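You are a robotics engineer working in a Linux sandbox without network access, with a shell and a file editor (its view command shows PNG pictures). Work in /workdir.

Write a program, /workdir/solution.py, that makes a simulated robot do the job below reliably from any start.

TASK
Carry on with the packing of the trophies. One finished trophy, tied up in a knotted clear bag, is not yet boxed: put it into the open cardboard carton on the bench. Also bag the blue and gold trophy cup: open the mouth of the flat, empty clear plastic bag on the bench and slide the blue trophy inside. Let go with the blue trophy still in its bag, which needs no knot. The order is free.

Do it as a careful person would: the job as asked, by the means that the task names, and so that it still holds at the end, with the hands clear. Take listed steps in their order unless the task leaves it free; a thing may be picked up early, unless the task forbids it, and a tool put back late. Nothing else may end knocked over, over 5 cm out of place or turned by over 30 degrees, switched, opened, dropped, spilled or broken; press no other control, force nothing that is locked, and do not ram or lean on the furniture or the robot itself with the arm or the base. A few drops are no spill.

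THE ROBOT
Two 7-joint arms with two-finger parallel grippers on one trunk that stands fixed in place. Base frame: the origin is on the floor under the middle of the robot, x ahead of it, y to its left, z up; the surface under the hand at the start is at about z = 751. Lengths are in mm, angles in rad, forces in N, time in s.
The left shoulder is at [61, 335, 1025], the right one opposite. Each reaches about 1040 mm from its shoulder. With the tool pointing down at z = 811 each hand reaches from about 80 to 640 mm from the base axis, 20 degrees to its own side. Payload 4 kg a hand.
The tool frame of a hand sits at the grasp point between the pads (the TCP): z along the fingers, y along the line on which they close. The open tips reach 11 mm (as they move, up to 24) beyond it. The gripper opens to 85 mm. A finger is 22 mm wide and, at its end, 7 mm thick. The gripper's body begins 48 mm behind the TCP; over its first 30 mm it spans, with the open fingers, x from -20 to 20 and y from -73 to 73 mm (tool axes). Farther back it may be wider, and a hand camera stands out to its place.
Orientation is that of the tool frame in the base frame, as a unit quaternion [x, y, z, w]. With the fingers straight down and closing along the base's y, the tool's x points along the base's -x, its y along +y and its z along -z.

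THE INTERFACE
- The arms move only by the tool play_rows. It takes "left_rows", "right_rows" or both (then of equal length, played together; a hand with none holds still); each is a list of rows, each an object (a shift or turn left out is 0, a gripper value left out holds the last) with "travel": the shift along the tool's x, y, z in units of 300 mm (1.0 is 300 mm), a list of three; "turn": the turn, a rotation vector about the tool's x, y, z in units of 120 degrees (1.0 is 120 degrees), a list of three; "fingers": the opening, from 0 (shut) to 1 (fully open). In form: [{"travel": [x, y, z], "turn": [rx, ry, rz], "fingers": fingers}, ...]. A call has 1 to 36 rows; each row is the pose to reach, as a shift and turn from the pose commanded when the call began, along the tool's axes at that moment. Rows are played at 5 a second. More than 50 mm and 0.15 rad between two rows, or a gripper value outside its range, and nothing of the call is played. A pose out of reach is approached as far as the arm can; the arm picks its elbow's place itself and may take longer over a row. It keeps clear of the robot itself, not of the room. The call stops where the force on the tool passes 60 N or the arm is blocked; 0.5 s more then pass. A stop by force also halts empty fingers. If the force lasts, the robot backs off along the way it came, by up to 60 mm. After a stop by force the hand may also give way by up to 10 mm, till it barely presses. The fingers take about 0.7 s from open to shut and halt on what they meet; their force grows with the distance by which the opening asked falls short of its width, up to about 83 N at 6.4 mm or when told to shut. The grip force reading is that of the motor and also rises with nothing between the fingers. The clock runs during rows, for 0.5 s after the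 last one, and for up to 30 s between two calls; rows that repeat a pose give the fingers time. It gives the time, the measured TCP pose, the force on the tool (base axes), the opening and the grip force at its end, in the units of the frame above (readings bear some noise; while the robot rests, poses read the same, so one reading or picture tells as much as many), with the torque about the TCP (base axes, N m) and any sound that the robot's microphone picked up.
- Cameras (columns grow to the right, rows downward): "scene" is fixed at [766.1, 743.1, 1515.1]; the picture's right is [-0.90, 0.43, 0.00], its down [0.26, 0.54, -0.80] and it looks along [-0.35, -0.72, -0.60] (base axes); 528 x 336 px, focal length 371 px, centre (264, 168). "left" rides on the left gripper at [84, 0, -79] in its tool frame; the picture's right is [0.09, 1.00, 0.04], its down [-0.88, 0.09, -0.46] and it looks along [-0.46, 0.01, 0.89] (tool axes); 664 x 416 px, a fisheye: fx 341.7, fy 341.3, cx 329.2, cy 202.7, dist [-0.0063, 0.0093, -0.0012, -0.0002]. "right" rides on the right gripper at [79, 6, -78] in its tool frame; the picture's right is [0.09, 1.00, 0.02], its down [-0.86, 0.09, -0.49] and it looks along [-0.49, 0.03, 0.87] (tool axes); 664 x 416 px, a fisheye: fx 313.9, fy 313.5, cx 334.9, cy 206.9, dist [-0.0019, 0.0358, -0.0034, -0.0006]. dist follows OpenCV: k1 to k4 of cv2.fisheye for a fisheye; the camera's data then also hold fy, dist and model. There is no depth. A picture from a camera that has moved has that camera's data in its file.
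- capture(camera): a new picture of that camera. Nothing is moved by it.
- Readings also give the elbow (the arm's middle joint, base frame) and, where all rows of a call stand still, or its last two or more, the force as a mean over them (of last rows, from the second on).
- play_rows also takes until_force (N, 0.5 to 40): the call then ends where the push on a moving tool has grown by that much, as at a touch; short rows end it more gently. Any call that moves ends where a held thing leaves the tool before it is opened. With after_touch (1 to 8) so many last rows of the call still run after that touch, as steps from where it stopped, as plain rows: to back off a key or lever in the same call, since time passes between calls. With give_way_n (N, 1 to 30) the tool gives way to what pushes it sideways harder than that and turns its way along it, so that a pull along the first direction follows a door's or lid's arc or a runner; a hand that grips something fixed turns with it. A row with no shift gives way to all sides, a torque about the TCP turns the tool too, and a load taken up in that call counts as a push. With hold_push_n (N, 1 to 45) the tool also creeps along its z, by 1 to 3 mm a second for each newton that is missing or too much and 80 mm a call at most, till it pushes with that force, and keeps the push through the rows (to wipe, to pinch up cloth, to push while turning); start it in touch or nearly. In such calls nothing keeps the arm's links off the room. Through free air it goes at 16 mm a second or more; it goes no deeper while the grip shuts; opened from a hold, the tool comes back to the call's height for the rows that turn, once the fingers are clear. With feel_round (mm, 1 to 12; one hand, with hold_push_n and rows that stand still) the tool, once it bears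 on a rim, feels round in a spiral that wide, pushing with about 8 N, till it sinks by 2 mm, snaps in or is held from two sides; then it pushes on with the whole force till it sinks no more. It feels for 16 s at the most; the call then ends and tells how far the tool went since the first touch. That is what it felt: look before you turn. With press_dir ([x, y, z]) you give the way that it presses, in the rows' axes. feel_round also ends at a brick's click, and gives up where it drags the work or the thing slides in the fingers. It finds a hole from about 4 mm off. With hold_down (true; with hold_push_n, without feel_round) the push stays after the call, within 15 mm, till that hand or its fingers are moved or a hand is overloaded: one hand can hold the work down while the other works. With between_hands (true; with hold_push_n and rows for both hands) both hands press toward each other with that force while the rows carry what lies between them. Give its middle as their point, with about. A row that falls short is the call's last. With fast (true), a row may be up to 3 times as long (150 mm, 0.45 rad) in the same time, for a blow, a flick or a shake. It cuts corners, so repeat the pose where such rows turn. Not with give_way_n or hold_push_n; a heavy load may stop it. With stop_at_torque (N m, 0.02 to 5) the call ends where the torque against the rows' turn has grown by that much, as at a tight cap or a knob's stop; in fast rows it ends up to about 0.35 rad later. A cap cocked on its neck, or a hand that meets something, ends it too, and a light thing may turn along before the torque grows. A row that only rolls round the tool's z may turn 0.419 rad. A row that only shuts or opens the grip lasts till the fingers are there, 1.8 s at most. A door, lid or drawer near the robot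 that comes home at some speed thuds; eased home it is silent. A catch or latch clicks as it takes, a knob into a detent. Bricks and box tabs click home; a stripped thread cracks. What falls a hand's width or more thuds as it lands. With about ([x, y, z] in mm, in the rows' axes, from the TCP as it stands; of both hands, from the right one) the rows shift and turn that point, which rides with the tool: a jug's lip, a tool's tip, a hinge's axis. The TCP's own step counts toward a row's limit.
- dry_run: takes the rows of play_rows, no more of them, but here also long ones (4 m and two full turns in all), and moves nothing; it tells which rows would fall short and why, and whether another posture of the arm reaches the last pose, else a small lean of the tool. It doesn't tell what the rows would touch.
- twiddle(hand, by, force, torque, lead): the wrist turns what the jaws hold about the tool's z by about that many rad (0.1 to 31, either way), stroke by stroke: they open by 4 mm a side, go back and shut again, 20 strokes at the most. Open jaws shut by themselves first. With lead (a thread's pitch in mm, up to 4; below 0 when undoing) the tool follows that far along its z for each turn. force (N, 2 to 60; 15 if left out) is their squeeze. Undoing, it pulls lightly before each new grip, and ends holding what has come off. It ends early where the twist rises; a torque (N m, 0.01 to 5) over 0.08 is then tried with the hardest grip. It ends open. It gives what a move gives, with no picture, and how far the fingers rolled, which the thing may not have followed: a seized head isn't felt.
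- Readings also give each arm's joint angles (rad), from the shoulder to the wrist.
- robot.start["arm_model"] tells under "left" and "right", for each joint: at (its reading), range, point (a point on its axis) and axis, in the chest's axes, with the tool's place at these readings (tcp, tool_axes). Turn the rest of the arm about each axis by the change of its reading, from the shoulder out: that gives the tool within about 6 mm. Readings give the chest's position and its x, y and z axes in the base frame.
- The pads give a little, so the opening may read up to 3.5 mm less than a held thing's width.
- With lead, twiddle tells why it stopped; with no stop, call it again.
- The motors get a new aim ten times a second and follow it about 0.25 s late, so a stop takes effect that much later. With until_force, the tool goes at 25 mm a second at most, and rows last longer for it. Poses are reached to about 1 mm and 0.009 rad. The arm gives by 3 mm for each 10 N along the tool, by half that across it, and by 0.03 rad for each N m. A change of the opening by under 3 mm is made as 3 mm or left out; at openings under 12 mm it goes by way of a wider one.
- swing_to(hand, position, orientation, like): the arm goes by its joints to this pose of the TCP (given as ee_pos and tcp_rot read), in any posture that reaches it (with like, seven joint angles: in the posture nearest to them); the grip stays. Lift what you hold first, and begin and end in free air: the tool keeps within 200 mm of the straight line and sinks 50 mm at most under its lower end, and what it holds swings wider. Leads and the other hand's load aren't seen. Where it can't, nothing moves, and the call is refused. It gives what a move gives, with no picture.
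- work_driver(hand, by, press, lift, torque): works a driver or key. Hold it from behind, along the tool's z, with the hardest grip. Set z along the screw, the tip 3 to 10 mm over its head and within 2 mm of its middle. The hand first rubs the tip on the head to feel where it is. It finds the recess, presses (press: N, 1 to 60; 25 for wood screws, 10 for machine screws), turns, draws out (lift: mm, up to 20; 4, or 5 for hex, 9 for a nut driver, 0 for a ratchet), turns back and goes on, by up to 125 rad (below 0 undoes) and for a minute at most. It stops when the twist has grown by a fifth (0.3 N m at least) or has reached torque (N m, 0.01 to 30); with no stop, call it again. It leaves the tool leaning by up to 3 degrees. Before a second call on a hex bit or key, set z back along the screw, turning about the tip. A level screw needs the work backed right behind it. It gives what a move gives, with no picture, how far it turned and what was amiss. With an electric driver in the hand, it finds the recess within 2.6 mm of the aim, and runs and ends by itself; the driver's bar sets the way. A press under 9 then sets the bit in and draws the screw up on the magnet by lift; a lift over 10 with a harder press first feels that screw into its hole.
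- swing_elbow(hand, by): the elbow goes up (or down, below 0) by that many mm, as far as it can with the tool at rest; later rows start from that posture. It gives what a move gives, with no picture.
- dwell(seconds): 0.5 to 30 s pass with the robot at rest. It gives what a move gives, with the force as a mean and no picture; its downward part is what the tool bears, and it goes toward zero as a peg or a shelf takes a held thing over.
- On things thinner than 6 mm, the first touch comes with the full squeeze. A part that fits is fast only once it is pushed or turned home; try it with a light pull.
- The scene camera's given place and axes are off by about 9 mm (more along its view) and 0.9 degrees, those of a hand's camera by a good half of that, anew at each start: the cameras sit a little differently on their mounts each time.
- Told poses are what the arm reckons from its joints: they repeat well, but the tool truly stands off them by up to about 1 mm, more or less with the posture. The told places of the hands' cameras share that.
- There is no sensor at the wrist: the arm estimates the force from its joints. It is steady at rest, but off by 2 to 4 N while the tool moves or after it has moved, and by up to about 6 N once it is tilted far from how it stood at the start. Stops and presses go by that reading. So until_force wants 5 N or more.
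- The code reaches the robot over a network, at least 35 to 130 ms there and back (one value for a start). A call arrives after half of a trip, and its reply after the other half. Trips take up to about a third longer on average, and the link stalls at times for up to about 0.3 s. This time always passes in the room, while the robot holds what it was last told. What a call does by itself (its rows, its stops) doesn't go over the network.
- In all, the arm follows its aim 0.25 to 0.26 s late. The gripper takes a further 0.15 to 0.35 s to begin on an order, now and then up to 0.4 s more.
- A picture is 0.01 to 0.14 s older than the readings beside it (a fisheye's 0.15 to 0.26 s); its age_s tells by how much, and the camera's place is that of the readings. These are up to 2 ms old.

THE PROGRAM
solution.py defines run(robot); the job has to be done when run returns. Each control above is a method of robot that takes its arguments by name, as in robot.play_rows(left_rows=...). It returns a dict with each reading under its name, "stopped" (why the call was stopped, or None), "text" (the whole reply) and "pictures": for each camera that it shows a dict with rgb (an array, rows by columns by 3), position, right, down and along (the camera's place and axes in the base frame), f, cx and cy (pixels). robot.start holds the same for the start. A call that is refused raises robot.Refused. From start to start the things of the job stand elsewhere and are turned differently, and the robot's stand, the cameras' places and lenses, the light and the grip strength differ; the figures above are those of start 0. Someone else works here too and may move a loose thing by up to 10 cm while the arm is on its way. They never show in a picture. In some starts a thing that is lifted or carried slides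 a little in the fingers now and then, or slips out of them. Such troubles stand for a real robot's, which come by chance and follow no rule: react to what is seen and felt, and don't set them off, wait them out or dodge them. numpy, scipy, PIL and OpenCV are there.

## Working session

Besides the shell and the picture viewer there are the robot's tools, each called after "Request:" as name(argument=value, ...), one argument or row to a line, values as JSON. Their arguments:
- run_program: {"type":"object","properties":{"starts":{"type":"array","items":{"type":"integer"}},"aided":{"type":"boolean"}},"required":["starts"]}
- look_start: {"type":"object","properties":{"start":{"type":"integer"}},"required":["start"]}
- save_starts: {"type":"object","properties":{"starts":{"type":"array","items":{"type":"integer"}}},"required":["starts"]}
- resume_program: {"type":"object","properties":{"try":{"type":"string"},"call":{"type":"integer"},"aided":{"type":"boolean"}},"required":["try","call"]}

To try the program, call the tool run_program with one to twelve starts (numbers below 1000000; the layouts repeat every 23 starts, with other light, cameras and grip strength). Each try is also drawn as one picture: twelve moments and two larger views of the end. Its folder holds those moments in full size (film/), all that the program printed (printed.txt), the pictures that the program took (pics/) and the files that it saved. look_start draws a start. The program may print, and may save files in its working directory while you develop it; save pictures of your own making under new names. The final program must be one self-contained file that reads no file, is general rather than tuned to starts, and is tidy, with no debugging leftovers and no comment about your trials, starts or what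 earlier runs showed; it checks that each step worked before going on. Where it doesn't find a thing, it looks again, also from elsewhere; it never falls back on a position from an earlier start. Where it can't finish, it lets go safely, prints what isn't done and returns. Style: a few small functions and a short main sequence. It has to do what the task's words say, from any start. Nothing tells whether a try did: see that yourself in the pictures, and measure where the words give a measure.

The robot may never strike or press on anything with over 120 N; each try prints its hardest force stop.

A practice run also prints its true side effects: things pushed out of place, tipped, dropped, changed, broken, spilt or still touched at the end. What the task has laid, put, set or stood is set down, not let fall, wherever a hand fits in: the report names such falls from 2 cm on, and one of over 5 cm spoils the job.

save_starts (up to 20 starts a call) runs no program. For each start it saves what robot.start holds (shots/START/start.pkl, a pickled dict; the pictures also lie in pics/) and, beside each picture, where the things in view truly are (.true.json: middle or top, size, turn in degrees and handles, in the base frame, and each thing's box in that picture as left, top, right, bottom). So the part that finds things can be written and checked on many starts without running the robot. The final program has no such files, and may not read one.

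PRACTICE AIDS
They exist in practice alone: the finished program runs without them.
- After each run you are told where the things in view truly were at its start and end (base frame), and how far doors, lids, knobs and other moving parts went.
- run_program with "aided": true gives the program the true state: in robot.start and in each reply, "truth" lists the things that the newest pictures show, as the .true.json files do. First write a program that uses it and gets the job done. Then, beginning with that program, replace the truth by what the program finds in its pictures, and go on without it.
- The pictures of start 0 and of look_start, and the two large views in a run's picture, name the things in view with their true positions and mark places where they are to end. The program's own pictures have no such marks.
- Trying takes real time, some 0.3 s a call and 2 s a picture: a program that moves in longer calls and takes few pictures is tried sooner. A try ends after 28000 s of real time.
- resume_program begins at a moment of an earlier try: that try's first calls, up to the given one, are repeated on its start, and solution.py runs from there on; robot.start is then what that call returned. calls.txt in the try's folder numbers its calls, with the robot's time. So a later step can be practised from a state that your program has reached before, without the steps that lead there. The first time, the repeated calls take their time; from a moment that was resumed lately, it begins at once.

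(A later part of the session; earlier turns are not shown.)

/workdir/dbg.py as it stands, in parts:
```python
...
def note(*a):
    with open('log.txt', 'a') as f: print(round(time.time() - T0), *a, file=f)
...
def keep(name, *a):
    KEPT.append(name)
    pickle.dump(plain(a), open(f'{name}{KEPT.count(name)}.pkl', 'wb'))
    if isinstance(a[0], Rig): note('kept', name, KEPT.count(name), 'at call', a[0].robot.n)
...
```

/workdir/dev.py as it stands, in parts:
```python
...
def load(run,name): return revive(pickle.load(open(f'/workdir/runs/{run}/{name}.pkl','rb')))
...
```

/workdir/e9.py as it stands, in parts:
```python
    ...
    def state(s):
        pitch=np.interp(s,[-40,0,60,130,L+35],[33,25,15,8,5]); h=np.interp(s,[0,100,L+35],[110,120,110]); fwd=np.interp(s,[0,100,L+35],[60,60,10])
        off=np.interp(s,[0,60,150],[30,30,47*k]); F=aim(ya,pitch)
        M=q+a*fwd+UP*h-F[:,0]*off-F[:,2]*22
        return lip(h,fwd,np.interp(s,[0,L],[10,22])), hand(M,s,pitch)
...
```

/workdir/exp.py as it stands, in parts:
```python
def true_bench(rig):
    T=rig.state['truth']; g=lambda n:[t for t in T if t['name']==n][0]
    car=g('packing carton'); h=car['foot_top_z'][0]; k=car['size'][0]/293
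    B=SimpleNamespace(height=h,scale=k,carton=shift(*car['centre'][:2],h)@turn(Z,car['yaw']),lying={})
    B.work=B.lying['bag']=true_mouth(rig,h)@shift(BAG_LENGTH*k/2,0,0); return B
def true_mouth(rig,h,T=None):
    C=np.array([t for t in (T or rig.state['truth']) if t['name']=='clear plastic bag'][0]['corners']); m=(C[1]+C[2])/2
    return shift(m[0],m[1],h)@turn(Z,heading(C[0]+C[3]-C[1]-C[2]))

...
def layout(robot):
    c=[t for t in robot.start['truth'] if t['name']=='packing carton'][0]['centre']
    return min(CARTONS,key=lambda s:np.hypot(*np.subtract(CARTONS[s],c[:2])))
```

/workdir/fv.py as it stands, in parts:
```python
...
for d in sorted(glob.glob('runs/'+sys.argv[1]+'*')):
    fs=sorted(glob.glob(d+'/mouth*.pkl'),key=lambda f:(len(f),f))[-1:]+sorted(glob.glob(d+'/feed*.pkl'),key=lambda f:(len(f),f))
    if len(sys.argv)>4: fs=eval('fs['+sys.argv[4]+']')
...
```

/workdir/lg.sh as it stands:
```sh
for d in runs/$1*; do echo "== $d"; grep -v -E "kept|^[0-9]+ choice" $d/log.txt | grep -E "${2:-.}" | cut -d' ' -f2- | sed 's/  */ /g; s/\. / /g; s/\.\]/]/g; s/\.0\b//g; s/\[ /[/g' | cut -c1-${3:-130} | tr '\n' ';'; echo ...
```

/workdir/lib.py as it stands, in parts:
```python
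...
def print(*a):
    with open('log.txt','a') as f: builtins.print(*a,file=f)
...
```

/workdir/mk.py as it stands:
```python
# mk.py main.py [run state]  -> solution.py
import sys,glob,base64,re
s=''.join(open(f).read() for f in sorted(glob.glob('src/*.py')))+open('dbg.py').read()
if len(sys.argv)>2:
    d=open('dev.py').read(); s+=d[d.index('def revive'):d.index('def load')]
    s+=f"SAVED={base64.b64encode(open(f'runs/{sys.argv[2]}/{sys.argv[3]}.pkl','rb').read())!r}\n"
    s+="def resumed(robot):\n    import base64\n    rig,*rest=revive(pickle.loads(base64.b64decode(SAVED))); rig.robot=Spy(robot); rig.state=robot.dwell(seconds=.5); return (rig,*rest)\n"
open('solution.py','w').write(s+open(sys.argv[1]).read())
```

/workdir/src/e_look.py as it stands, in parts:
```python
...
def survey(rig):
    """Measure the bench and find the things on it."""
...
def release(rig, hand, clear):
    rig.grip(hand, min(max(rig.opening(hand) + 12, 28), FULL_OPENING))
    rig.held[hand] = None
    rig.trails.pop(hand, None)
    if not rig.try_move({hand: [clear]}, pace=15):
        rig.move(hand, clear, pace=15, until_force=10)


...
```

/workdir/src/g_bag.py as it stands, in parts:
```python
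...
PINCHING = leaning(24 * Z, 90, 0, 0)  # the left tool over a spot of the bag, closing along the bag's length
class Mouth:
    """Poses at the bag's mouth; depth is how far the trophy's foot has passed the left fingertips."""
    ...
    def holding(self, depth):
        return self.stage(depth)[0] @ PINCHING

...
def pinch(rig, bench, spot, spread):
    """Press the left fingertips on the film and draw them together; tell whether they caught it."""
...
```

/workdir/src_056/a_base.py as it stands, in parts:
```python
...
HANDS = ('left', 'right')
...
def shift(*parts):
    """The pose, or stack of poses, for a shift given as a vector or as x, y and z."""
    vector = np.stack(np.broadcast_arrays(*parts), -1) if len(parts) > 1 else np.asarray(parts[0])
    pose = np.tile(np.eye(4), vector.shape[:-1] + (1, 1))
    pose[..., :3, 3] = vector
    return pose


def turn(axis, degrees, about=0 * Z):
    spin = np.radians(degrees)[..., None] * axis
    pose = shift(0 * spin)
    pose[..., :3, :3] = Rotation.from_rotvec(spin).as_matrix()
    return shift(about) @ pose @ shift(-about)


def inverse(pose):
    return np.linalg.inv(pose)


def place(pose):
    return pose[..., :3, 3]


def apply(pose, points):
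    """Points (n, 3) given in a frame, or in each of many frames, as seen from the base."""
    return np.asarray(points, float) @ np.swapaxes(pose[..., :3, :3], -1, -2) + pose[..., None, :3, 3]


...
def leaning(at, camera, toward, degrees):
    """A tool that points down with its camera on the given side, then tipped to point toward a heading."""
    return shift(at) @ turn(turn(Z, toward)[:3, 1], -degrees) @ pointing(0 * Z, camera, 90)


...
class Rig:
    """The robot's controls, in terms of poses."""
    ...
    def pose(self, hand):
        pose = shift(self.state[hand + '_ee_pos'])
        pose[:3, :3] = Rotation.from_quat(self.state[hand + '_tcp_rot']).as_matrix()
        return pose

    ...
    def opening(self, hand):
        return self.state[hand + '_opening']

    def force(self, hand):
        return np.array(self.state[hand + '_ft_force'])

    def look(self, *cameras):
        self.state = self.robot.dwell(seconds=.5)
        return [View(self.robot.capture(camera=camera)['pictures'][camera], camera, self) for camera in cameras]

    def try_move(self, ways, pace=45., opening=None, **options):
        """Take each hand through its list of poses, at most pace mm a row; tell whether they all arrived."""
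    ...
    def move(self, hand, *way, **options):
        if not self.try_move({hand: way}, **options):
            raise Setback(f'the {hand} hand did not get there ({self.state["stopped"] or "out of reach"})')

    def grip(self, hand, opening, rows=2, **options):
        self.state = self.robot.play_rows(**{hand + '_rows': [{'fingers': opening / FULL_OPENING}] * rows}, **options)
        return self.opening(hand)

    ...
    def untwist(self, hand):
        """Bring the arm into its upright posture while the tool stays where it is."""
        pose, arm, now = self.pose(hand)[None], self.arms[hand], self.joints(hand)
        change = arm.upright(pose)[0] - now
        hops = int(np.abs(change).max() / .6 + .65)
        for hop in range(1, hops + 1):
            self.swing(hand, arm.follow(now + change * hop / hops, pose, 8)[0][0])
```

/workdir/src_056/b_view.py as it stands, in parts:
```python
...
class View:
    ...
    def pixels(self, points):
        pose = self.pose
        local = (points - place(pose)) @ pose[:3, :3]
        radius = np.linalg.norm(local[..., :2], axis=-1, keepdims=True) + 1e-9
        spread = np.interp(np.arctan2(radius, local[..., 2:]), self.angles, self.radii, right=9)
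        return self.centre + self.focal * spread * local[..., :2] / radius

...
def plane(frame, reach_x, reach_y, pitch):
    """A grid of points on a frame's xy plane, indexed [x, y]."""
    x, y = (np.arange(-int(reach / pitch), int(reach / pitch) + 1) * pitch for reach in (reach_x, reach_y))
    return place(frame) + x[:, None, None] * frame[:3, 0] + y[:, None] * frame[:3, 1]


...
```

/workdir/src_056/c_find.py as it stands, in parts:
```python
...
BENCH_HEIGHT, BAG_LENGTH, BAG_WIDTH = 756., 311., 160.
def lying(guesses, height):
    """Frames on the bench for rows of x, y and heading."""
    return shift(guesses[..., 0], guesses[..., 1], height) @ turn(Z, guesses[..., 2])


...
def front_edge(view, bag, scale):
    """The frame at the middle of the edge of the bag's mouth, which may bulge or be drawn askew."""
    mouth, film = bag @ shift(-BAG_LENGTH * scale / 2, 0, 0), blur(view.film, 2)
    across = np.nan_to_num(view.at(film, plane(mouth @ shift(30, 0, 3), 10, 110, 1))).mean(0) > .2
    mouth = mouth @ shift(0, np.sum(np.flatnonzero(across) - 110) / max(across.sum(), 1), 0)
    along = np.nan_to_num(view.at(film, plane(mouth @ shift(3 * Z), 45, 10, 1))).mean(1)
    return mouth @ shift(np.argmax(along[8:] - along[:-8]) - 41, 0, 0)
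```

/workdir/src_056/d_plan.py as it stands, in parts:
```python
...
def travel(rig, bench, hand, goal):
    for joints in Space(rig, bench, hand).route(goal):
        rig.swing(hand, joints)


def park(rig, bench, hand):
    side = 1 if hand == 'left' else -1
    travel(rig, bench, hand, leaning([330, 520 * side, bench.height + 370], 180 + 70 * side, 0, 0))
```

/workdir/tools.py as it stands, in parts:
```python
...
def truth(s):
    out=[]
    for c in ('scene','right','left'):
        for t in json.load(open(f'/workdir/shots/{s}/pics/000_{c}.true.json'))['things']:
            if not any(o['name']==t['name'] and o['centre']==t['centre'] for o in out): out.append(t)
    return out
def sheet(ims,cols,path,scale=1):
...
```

```bash
cd /workdir && cat > e36.py <<'EOF'

TESTS=[(23,28.5),(23,28.5),(23,35),(19,30),(23,28.5)]
def run(robot):
    rig = Rig(robot); bench = survey(rig); k=bench.scale
    C=np.array([t for t in robot.start['truth'] if t['name']=='clear plastic bag'][0]['corners'])
    for hand in HANDS: park(rig, bench, hand)
    mouth=Mouth(bench); note('k',round(k,2),'true',apply(inverse(mouth.lip),[np.r_[(C[1]+C[2])[:2]/2,0]])[0,:2].round(1))
    travel(rig,bench,'right',mouth.lip@leaning([-140,-110,260],60,25,43))
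    for inset,spread in TESTS:
        rig.grip('left',85)
        travel(rig,bench,'left',mouth.lip@leaning([20,15,165],90,0,0))
        views=rig.look(*HANDS); edge=front_edge(views[0],bench.lying['bag'],k); keep('flat',views,mouth.lip,edge,k)
        if pinch(rig,bench,edge@shift(inset*k*X),spread*k):
            rig.try_move({'left':[mouth.holding(-75)]},pace=12)
            keep('mouth',rig.look(*HANDS),mouth.lip,rig.pose('left'),f'{inset} {spread} {rig.opening("left")}')
            rig.try_move({'left': rig.trails['left'][:1]}, pace=15)
        release(rig,'left',shift(30*Z)@rig.pose('left'))
EOF
python mk.py e36.py
```

```text
(no output)
```

Request:
run_program(
  starts=[24,31,26,28,33,40],
  aided=true,
)

```text
start 24: the program ran to its end; ended at 187 s after 117 calls; force stops 0; side effects: bag was pushed out of place; stock cup lies mostly off the cloth; picture: runs/061_start24/film.png
truly, at the start (base frame, mm): knotted trophy pack middle [386.0, 374.0, 891.0], turned 9.0 degrees; packing carton middle [770.0, -505.0, 945.0], turned -13.0 degrees; trophy cup middle [406.0, -204.0, 901.0], turned 90.0 degrees; clear plastic bag middle [725.0, 93.0, 867.0]; packing carton left flap middle [566.0, -457.0, 1093.0], turned to 125.1 degrees (shut 0.0, open 125.0)
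truly, at the end (base frame, mm): knotted trophy pack middle [386.0, 374.0, 891.0], turned 9.0 degrees; packing carton middle [770.0, -505.0, 945.0], turned -13.0 degrees; trophy cup middle [406.0, -204.0, 901.0], turned 90.0 degrees; clear plastic bag middle [675.0, 103.0, 872.0]; trophy cup middle [614.0, 414.0, 901.0], turned -99.0 degrees; trophy cup middle [906.0, 293.0, 910.0], turned 161.0 degrees
truly, parts that move: packing carton left flap turns from 0 (shut) to 125 (open) degrees: 125.1 at the start, 125.1 to 125.1 on the way, 125.1 at the end; packing carton rear flap turns from 0 (shut) to 110 (open) degrees: 96 at the start, 96 to 96 on the way, 96 at the end; packing carton near flap turns from 0 (shut) to 140 (open) degrees: 140.3 at the start, 140.3 to 140.3 on the way, 140.3 at the end

start 31: the program ran to its end; ended at 186 s after 118 calls; force stops 0; side effects: stock cup lies mostly off the cloth; picture: runs/061_start31/film.png
truly, at the start (base frame, mm): knotted trophy pack middle [377.0, 340.0, 874.0], turned 19.0 degrees; packing carton middle [744.0, -274.0, 927.0], turned -174.0 degrees; trophy cup middle [420.0, -230.0, 884.0], turned 92.0 degrees; clear plastic bag middle [724.0, 78.0, 850.0]; packing carton right flap middle [563.0, -293.0, 1087.0], turned to 104.0 degrees (shut 0.0, open 110.0); packing carton near flap middle [721.0, -57.0, 1065.0], turned to 140.0 degrees (shut 0.0, open 140.0)
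truly, at the end (base frame, mm): knotted trophy pack middle [377.0, 340.0, 874.0], turned 19.0 degrees; packing carton middle [744.0, -274.0, 927.0], turned -174.0 degrees; trophy cup middle [420.0, -230.0, 884.0], turned 92.0 degrees; clear plastic bag middle [680.0, 71.0, 855.0]; packing carton near flap middle [721.0, -57.0, 1065.0], turned to 140.0 degrees (shut 0.0, open 140.0); packing carton right flap middle [563.0, -293.0, 1087.0], turned to 104.0 degrees (shut 0.0, open 110.0); trophy cup middle [736.0, -203.0, 891.0], turned -161.0 degrees; bagged trophy middle [739.0, -202.0, 889.0]; trophy cup middle [603.0, 393.0, 884.0], turned -78.0 degrees; trophy lid middle [869.0, -189.0, 895.0], turned -161.0 degrees; trophy cup middle [897.0, 284.0, 893.0], turned 163.0 degrees; trophy cup middle [751.0, -347.0, 891.0], turned -163.0 degrees
truly, parts that move: packing carton right flap turns from 0 (shut) to 110 (open) degrees: 104 at the start, 104 to 104 on the way, 104 at the end; packing carton near flap turns from 0 (shut) to 140 (open) degrees: 140 at the start, 140 to 140 on the way, 140 at the end; packing carton rear flap turns from 0 (shut) to 110 (open) degrees: 96 at the start, 96 to 96 on the way, 96 at the end

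start 26: the program ran to its end; ended at 186 s after 122 calls; force stops 0; side effects: bag was pushed out of place; stock cup lies mostly off the cloth; picture: runs/061_start26/film.png
truly, at the start (base frame, mm): knotted trophy pack middle [405.0, 348.0, 875.0], turned -3.0 degrees; packing carton middle [713.0, -434.0, 928.0], turned 91.0 degrees; trophy cup middle [382.0, -222.0, 884.0], turned 67.0 degrees; clear plastic bag middle [712.0, 46.0, 851.0]; packing carton rear flap middle [550.0, -437.0, 1091.0], turned to 96.0 degrees (shut 0.0, open 110.0); packing carton right flap middle [710.0, -254.0, 1085.0], turned to 104.0 degrees (shut 0.0, open 110.0)
truly, at the end (base frame, mm): knotted trophy pack middle [405.0, 348.0, 875.0], turned -3.0 degrees; packing carton middle [713.0, -434.0, 928.0], turned 91.0 degrees; trophy cup middle [382.0, -222.0, 884.0], turned 67.0 degrees; clear plastic bag middle [663.0, 33.0, 857.0]; trophy cup middle [627.0, 369.0, 884.0], turned -85.0 degrees; packing carton right flap middle [710.0, -254.0, 1085.0], turned to 104.0 degrees (shut 0.0, open 110.0); trophy cup middle [903.0, 230.0, 893.0], turned 157.0 degrees; packing carton rear flap middle [550.0, -437.0, 1091.0], turned to 96.0 degrees (shut 0.0, open 110.0); weighing tray middle [1004.0, -27.0, 870.0], turned -4.0 degrees
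truly, parts that move: packing carton rear flap turns from 0 (shut) to 110 (open) degrees: 96 at the start, 96 to 96 on the way, 96 at the end; packing carton right flap turns from 0 (shut) to 110 (open) degrees: 104 at the start, 104 to 104 on the way, 104 at the end; packing carton left flap turns from 0 (shut) to 125 (open) degrees: 125.1 at the start, 125.1 to 125.1 on the way, 125.1 at the end

start 28: the program ran to its end; ended at 195 s after 120 calls; force stops 0; side effects: bag was pushed out of place; stock cup lies mostly off the cloth; picture: runs/061_start28/film.png
truly, at the start (base frame, mm): knotted trophy pack middle [397.0, 268.0, 851.0], turned 13.0 degrees; packing carton middle [691.0, -401.0, 903.0], turned -5.0 degrees; trophy cup middle [355.0, -271.0, 860.0], turned 64.0 degrees; clear plastic bag middle [693.0, -21.0, 827.0]; packing carton left flap middle [488.0, -384.0, 1046.0], turned to 125.1 degrees (shut 0.0, open 125.0); packing carton rear flap middle [705.0, -240.0, 1065.0], turned to 96.0 degrees (shut 0.0, open 110.0); bagged trophy middle [695.0, -330.0, 865.0]; trophy cup middle [697.0, -331.0, 867.0], turned -4.0 degrees
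truly, at the end (base frame, mm): knotted trophy pack middle [397.0, 268.0, 851.0], turned 13.0 degrees; packing carton middle [691.0, -401.0, 903.0], turned -5.0 degrees; trophy cup middle [355.0, -271.0, 860.0], turned 64.0 degrees; clear plastic bag middle [642.0, -48.0, 833.0]; packing carton left flap middle [488.0, -384.0, 1046.0], turned to 125.1 degrees (shut 0.0, open 125.0); packing carton rear flap middle [705.0, -240.0, 1065.0], turned to 96.0 degrees (shut 0.0, open 110.0); trophy cup middle [624.0, 300.0, 860.0], turned -87.0 degrees; bagged trophy middle [695.0, -330.0, 865.0]; trophy cup middle [697.0, -331.0, 867.0], turned -4.0 degrees; trophy cup middle [890.0, 151.0, 869.0], turned 154.0 degrees; weighing tray middle [976.0, -118.0, 846.0], turned -7.0 degrees
truly, parts that move: packing carton left flap turns from 0 (shut) to 125 (open) degrees: 125.1 at the start, 125.1 to 125.1 on the way, 125.1 at the end; packing carton rear flap turns from 0 (shut) to 110 (open) degrees: 96 at the start, 96 to 96 on the way, 96 at the end; packing carton near flap turns from 0 (shut) to 140 (open) degrees: 140.1 at the start, 140.1 to 140.1 on the way, 140.1 at the end; packing carton right flap turns from 0 (shut) to 110 (open) degrees: 104 at the start, 104 to 104 on the way, 104 at the end

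start 33: the program ran to its end; ended at 192 s after 121 calls; force stops 0; side effects: stock cup lies mostly off the cloth; picture: runs/061_start33/film.png
truly, at the start (base frame, mm): knotted trophy pack middle [391.0, 399.0, 892.0], turned 19.0 degrees; packing carton middle [850.0, -436.0, 946.0], turned 43.0 degrees; trophy cup middle [427.0, -174.0, 902.0], turned 92.0 degrees; clear plastic bag middle [732.0, 134.0, 868.0]; packing carton rear flap middle [737.0, -314.0, 1112.0], turned to 96.0 degrees (shut 0.0, open 110.0)
truly, at the end (base frame, mm): knotted trophy pack middle [391.0, 399.0, 892.0], turned 19.0 degrees; packing carton middle [850.0, -436.0, 946.0], turned 43.0 degrees; trophy cup middle [427.0, -174.0, 902.0], turned 92.0 degrees; clear plastic bag middle [686.0, 129.0, 874.0]; trophy cup middle [609.0, 451.0, 902.0], turned -97.0 degrees; trophy cup middle [905.0, 341.0, 911.0], turned 163.0 degrees; weighing tray middle [1036.0, 93.0, 886.0], turned 2.0 degrees
truly, parts that move: packing carton rear flap turns from 0 (shut) to 110 (open) degrees: 96 at the start, 96 to 96 on the way, 96 at the end; packing carton left flap turns from 0 (shut) to 125 (open) degrees: 125.1 at the start, 125.1 to 125.1 on the way, 125.1 at the end

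start 40: the program ran to its end; ended at 201 s after 128 calls; force stops 0; side effects: stock cup lies mostly off the cloth; picture: runs/061_start40/film.png
truly, at the start (base frame, mm): knotted trophy pack middle [375.0, 248.0, 772.0], turned 3.0 degrees; packing carton middle [712.0, -567.0, 819.0], turned -31.0 degrees; trophy cup middle [350.0, -264.0, 780.0], turned 86.0 degrees; clear plastic bag middle [647.0, -24.0, 751.0]; packing carton left flap middle [554.0, -473.0, 949.0], turned to 125.1 degrees (shut 0.0, open 125.0); trophy cup middle [571.0, 265.0, 780.0], turned -84.0 degrees
truly, at the end (base frame, mm): knotted trophy pack middle [375.0, 248.0, 772.0], turned 3.0 degrees; packing carton middle [712.0, -567.0, 819.0], turned -31.0 degrees; trophy cup middle [350.0, -264.0, 780.0], turned 86.0 degrees; clear plastic bag middle [602.0, -26.0, 755.0]; trophy cup middle [571.0, 265.0, 780.0], turned -84.0 degrees; trophy cup middle [818.0, 141.0, 789.0], turned 157.0 degrees; weighing tray middle [905.0, -78.0, 768.0], turned -4.0 degrees; shallow crate middle [829.0, 257.0, 800.0], turned -4.0 degrees; trophy cup middle [832.0, 256.0, 788.0], turned -13.0 degrees; packing carton left flap middle [554.0, -473.0, 949.0], turned to 125.1 degrees (shut 0.0, open 125.0)
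truly, parts that move: packing carton left flap turns from 0 (shut) to 125 (open) degrees: 125.1 at the start, 125.1 to 125.1 on the way, 125.1 at the end; packing carton near flap turns from 0 (shut) to 140 (open) degrees: 140.2 at the start, 140.2 to 140.2 on the way, 140.2 at the end; packing carton rear flap turns from 0 (shut) to 110 (open) degrees: 96 at the start, 96 to 96 on the way, 96 at the end
```

```bash
cd /workdir; bash lg.sh 061 "pinch|true|STOP" | sed -E 's/([0-9]+\.[0-9])[0-9]+/\1/g'; cat > mv.py <<'EOF'
from dev import *
ims=[]; sc=float(sys.argv[2]); cam=int(sys.argv[3]) if len(sys.argv)>3 else 1
for d in sorted(glob.glob('runs/'+sys.argv[1]+'*')):
    for f in sorted(glob.glob(d+'/mouth*.pkl'),key=lambda f:(len(f),f)):
        vs,lip,tool,t=load(d[5:],os.path.basename(f)[:-4]); v=vs[cam]
        c=v.pixels(place(tool@shift(50*Z))).astype(int); w,h=((200,160),(90,70))[cam]
        im=np.pad(v.rgb,((h,h),(w,w),(0,0)))[c[1]:c[1]+2*h,c[0]:c[0]+2*w]; im=cv2.resize(im,None,fx=sc,fy=sc,interpolation=cv2.INTER_CUBIC)
        cv2.putText(im,d.split('start')[1]+' '+str(t),(3,14),0,.5,(255,0,0),1); ims.append(im)
sheet(ims,int(1520/im.shape[1]),'v/s.png',1)
EOF
python mv.py 061 1.2
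```

```text
== runs/061_start24
k 1.1 true [5.9 -7.1];pinch 32.2 [23 -6] 1.5 1.2;STOP call 48 play_rows row 5 (left hand): the held thing left the tool; the commanded p [-1.9, 1.3, 0.7] [1.3, 1.7, -1.3];pinch 32.2 [14 -5] 0 0;pinch 39.5 [15 -5] 1.5 1.5;pinch 33.9 [23 -2] 1.5 1.5;pinch 32.2 [32 -2] 1.5 1.5;
== runs/061_start26
k 1.1 true [4.3 -7.5];pinch 31.7 [22 -6] 0.8 0.8;pinch 31.7 [24 -6] 1.5 1.5;pinch 39.0 [25 -11] 1.5 1.5;pinch 33.4 [33 -8] 1.5 1.5;pinch 31.7 [35 -12] 1.5 1.5;
== runs/061_start28
k 1.1 true [5.7 -7.4];pinch 31.2 [22 -5] 0.4 0.4;pinch 31.2 [27 -9] 1.2 1.2;pinch 38.3 [34 -14] 1.6 1.6;pinch 32.8 [18 -20] 1.6 1.6;pinch 31.2 [28 -18] 1.6 1.6;
== runs/061_start31
k 1.1 true [6.9 -6.4];STOP call 48 play_rows row 3 (left hand): the held thing left the tool; the commanded p [-1.1, -0.7, -1.3] [2.5, -0.7, 0.3];pinch 32.3 [24 -4] 0 0;pinch 32.3 [30 -4] 1.1 1.1;pinch 39.6 [35 -12] 1.5 1.5;pinch 34.0 [39 -8] 1.5 1.5;pinch 32.3 [38 -6] 1.5 1.5;
== runs/061_start33
k 1.1 true [6.7 -6.1];pinch 32.4 [24 -4] 1.1 1.1;pinch 32.4 [18 -8] 1.4 1.4;pinch 39.8 [33 -10] 1.4 1.4;pinch 34.1 [34 -14] 2.5 2.2;pinch 32.4 [42 -11] 1.4 1.4;
== runs/061_start40
k 0.9 true [3.5 -8.8];pinch 28.2 [21 -4] 1.6 1.2;pinch 28.2 [30 -7] 1.6 1.6;pinch 34.7 [10 -14] 1.2 1.2;pinch 29.7 [13 -12] 1.6 1.6;pinch 28.2 [22 -8] 1.6 1.6;
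```

View /workdir/v/s.png

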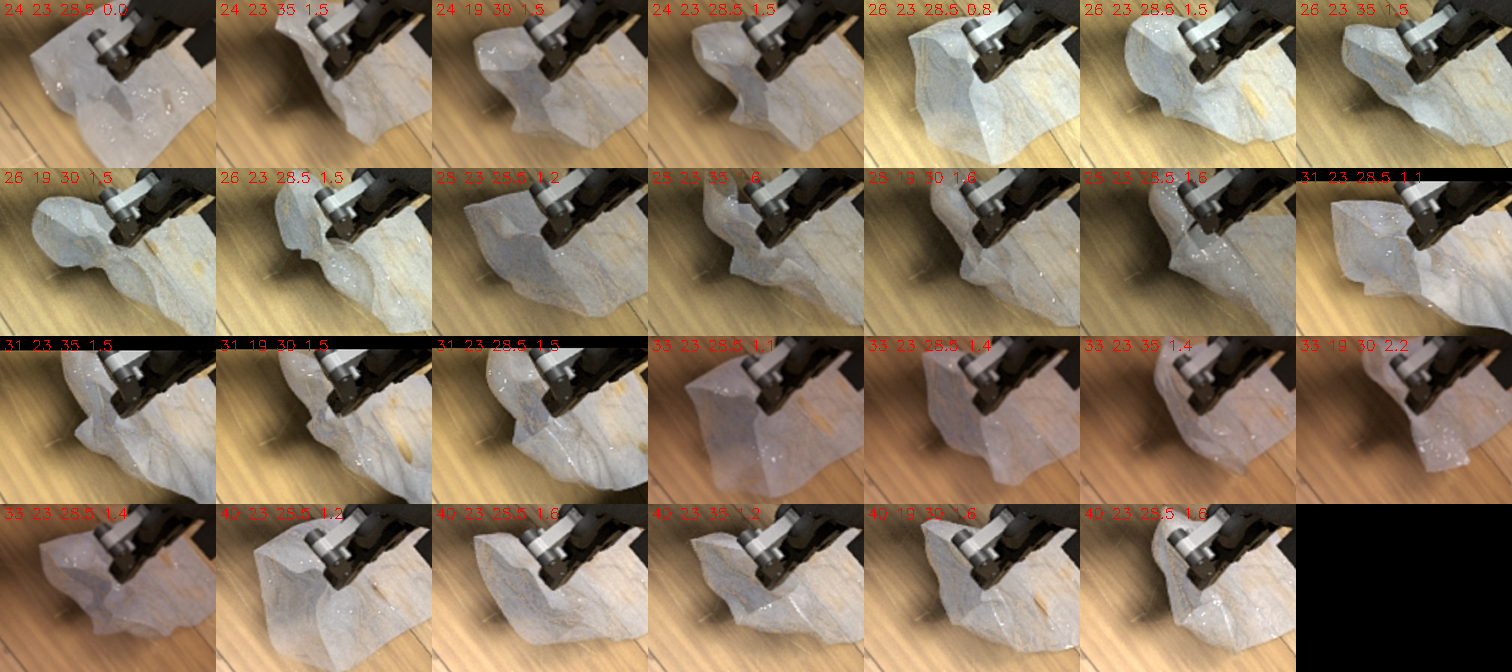

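```bash
cd /workdir; python -c "
from tools import *
print([t for t in truth(26) if t['name']=='clear plastic bag'])"; cat > t34.py <<'EOF'
from dev import *
ims=[]
for r in ('061_start26','061_start33','061_start31'):
  for f in sorted(glob.glob(f'runs/{r}/flat*.pkl')):
    vs,lip,edge,k=load(r,os.path.basename(f)[:-4]); v=vs[0]
    g=plane(lip@shift(20,0,3),65,115,.77)
    px=np.float32(v.pixels(g)); im=cv2.remap(v.rgb*v.usable[...,None].astype(np.uint8),px,None,cv2.INTER_CUBIC)
    e=place(inverse(lip)@edge); cv2.circle(im,(int((e[1]+115)/.77),int((e[0]+45)/.77)),2,(255,0,0),-1)
    ims.append(im[::-1,::-1].copy())
sheet(ims,5,'v/s.png',1)
EOF
python t34.py; sed -n 42,50p runs/061_start31/calls.txt | cut -c1-400
```

```text
[{'name': 'clear plastic bag', 'centre': [712.0, 46.0, 851.0], 'corners': [[893.0, 120.0, 853.0], [547.0, 143.0, 852.0], [531.0, -36.0, 850.0], [878.0, -58.0, 852.0]], 'top_z': 858.0, 'box': [300, 153, 378, 210]}]
42 87.7 s capture
43 87.9 s capture
44 89.4 s play_rows
45 90.3 s play_rows
46 91.7 s play_rows
47 94.7 s play_rows
48 95.8 s play_rows
49 97.4 s play_rows
50 98.6 s play_rows
```

View /workdir/v/s.png

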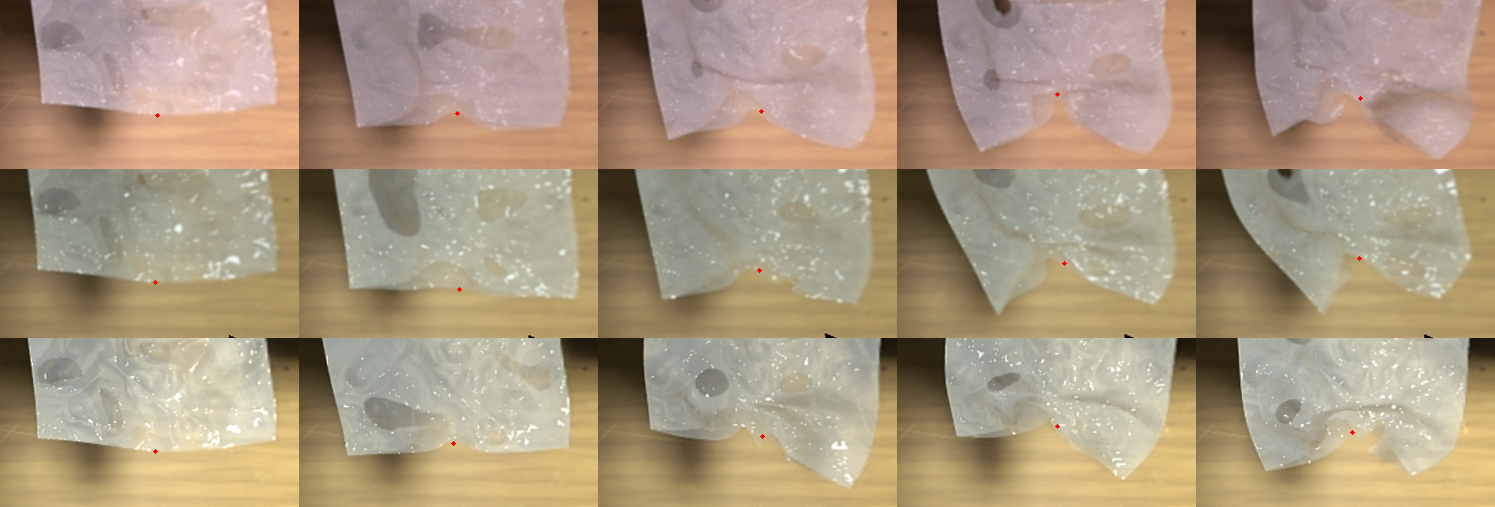

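```bash
cd /workdir && ls runs/057*/pics | grep png | head -20 | tr '\n' ' '; bash lg.sh 057; cat > t36.py <<'EOF'
from dev import *
fs=sorted(glob.glob('runs/057*/pics/*right.png'))
ims=[np.array(Image.open(f).convert('RGB'))[20:230,170:500] for f in fs[1:7]]
sheet(ims,3,'v/s.png',1.5)
EOF
python t36.py
```

```text
000_left.png 000_right.png 000_scene.png 017_right.png 027_right.png 037_right.png 042_right.png 052_right.png 057_right.png 066_right.png 076_right.png 081_right.png 091_right.png 100_right.png 110_right.png 000_left.png 000_right.png 000_scene.png 017_right.png 027_right.png == runs/057_start24
270 16 0 26 8 [0 0] (0, 0);lifted at 29;270 24 0 30 8 [-4 -3] (1.2, 1.2);lifted at 41;270 22 0 40 8 [-8 -4] (1.5, 1.5);270 8 0 30 8 [-16 -6] (0, 0);lifted at 61;270 27 0 50 8 [-33 -5] (1.5, 1.5);225 18 0 30 8 [-47 -7] (0, 0);315 18 0 30 8 [-60 5] (0, 0);lifted at 89;270 10 0 40 14 [99 -73] (1.5, 1.5);
== runs/057_start35
270 16 0 26 8 [-0 0] (0.8, 0.4);lifted at 29;270 24 0 30 8 [-18 -1] (1.6, 1.6);lifted at 41;270 22 0 40 8 [122 -77] (2, 2);270 8 0 30 8 [124 -89] (0, 0);lifted at 61;270 27 0 50 8 [124 -93] (1.6, 1.6);lifted at 74;225 18 0 30 8 [-8 -77] (1.2, 1.2);315 18 0 30 8 [120 -150] (0, 0);270 10 0 40 14 [130 -159] (0, 0);
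```

View /workdir/v/s.png

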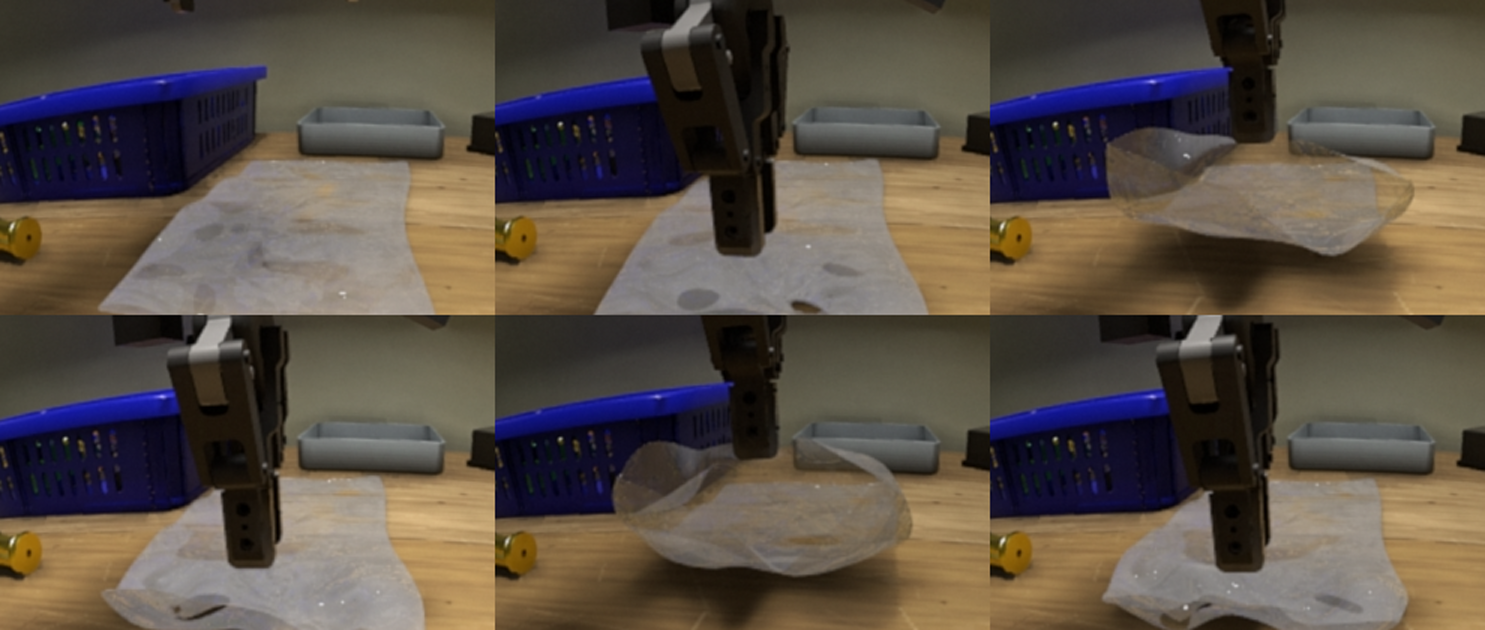

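```bash
cd /workdir && cat > t36.py <<'EOF'
from dev import *
ims=[]
for r in ('057_start24','057_start35'):
    fs=sorted(glob.glob(f'runs/{r}/pics/*right.png'))
    ims+=[np.array(Image.open(fs[i]).convert('RGB'))[180:275,200:510] for i in (1,2,4)]
sheet([ims[i] for i in (0,3,1,4,2,5)],2,'v/s.png',2.4)
EOF
python t36.py; for f in e{1..21}.py; do echo "$f: $(grep -m1 -E '^#|"""' $f | cut -c1-100) $(grep -o -m2 -E 'TESTS *=.*|VAR.*=.*' $f | cut -c1-120)"; done | grep -v ': *$'
```

```text
e17.py:  VARIANTS=[(270,27,42,4),(270,12,42,4),(185,5,42,4),(185,14,42,4)]
e19.py:  VARIANTS=[(14,0,(40,26,14,0),8),(14,0,(14,0),8),(14,0,(14,0),4),(14,0,(14,0),15),(-3,0,(14,0),8),(-3,0,(26,14,0),4),(14,
```

View /workdir/v/s.png

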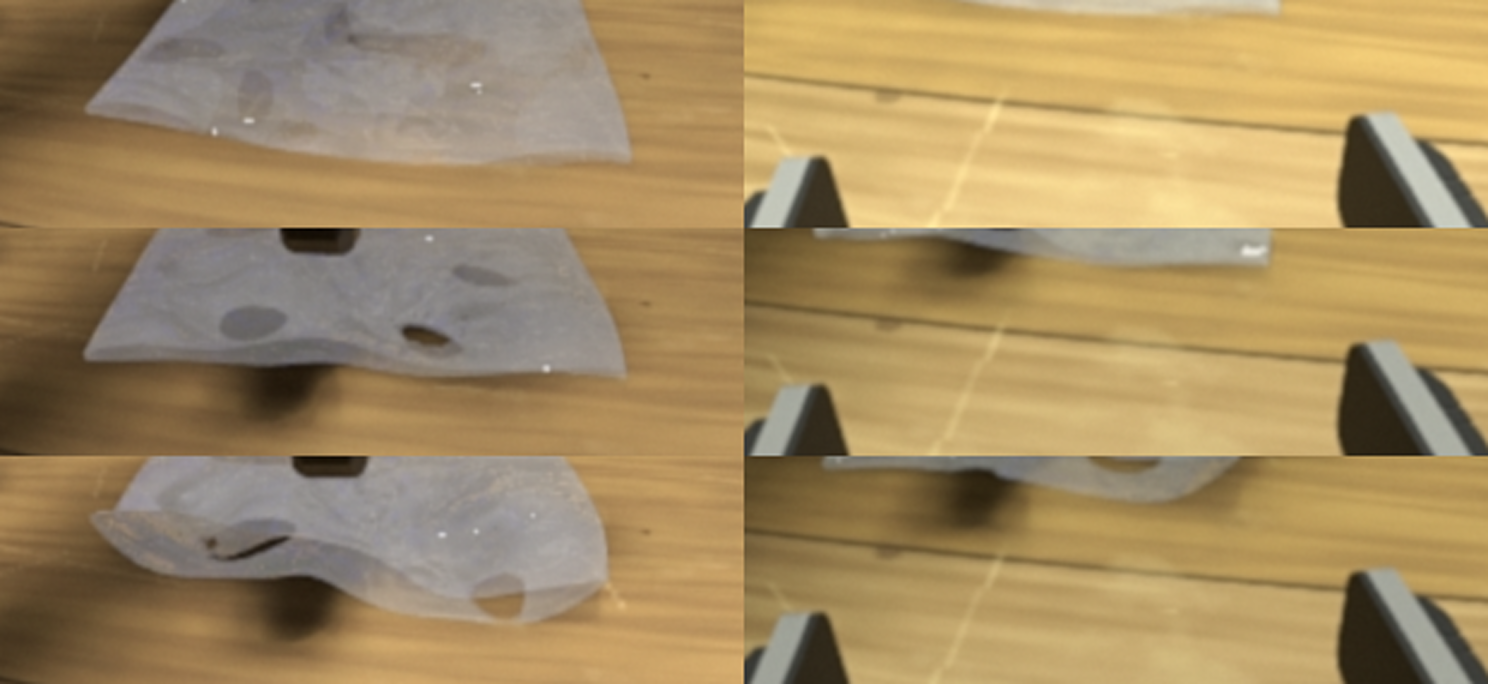

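```bash
cd /workdir && cat > e37.py <<'EOF'

def run(robot):
    rig=Rig(robot); B=true_bench(rig); k=B.scale; M=true_mouth(rig,B.height)@shift(-8*k,2,0); B.lying['bag']=M@shift(BAG_LENGTH*k/2*X)
    inset,y,spread,push=V=VARIANTS[layout(robot)]
    rig.try_move({h:[leaning([360,220*s,1130+B.height-750],180,0,0)] for h,s in zip(HANDS,(1,-1))},opening=0.)
    for h in HANDS: rig.untwist(h)
    park(rig,B,'left'); travel(rig,B,'right',M@leaning([-140,-110,260],60,25,43)); travel(rig,B,'left',M@leaning([20,15,165],90,0,0))
    tool=M@shift(inset*k,y,0)@PINCHING; o=[]
    rig.move('left', shift(26 * Z) @ tool, pace=30, opening=spread*k)
    rig.move('left', shift(3 * Z) @ tool)
    for a,n in (spread*k,4),(0,3): o+=[rig.grip('left',a,n,hold_push_n=push),f"z{rig.pose('left')[2,3]-B.height:.1f}f{rig.force('left')[2]:.0f}"]
    rig.try_move({'left': [shift(30 * Z) @ tool]}, pace=12); o+=[rig.opening('left')]
    rig.try_move({'left':[Mouth(B).holding(-75)]},pace=12); o+=[rig.opening('left')]
    note(V,*o,round(rig.state['left_finger_force']))
    keep('mouth',rig.look(*HANDS),M,rig.pose('left'),f'{inset} {y} {spread} {push} {o[-1]}')
    rig.try_move({'right':[rig.pose('right')@turn(Y,-75)]})
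EOF
cat > x37.sh <<'EOF'
(cat exp.py e37.py; echo "VARIANTS=dict(zip($1,$2))") > e.py; python mk.py e.py
EOF
bash x37.sh "range(23,35)" "[(24,0,33,8)]*3+[(24,0,38,8)]*3+[(31,0,35,8)]*2+[(48,0,35,8)]*2+[(26,0,44,8)]*2"; python fake.py 24 27
```

```text
short right [48.] [[1.  0.7 0.1 0.8 0.3 2.  0. ]]
short right [159.] [[1.  0.8 0.2 0.5 0.3 2.  0.1]]
short right [231.] [[1.  1.  0.3 0.3 0.3 2.  0.3]]
24 ok [ 0.4  0.7  0.   1.1 -0.   1.4 -2. ] [1.  1.  0.3 0.3 0.3 2.  0.3]
short right [32.] [[0.9 0.9 0.  0.3 0.4 2.  0.1]]
short right [132.] [[0.9 1.1 0.2 0.3 0.3 2.  0.2]]
short right [207.] [[0.9 1.3 0.3 0.3 0.2 2.  0.2]]
short right [267.] [[0.8 1.3 0.4 0.3 0.2 2.  0.3]]
short right [318.] [[0.8 1.4 0.4 0.3 0.1 2.  0.3]]
27 ok [ 0.3  1.   0.   0.5 -0.   1.6 -1.7] [0.8 1.4 0.4 0.3 0.1 2.  0.3]
```

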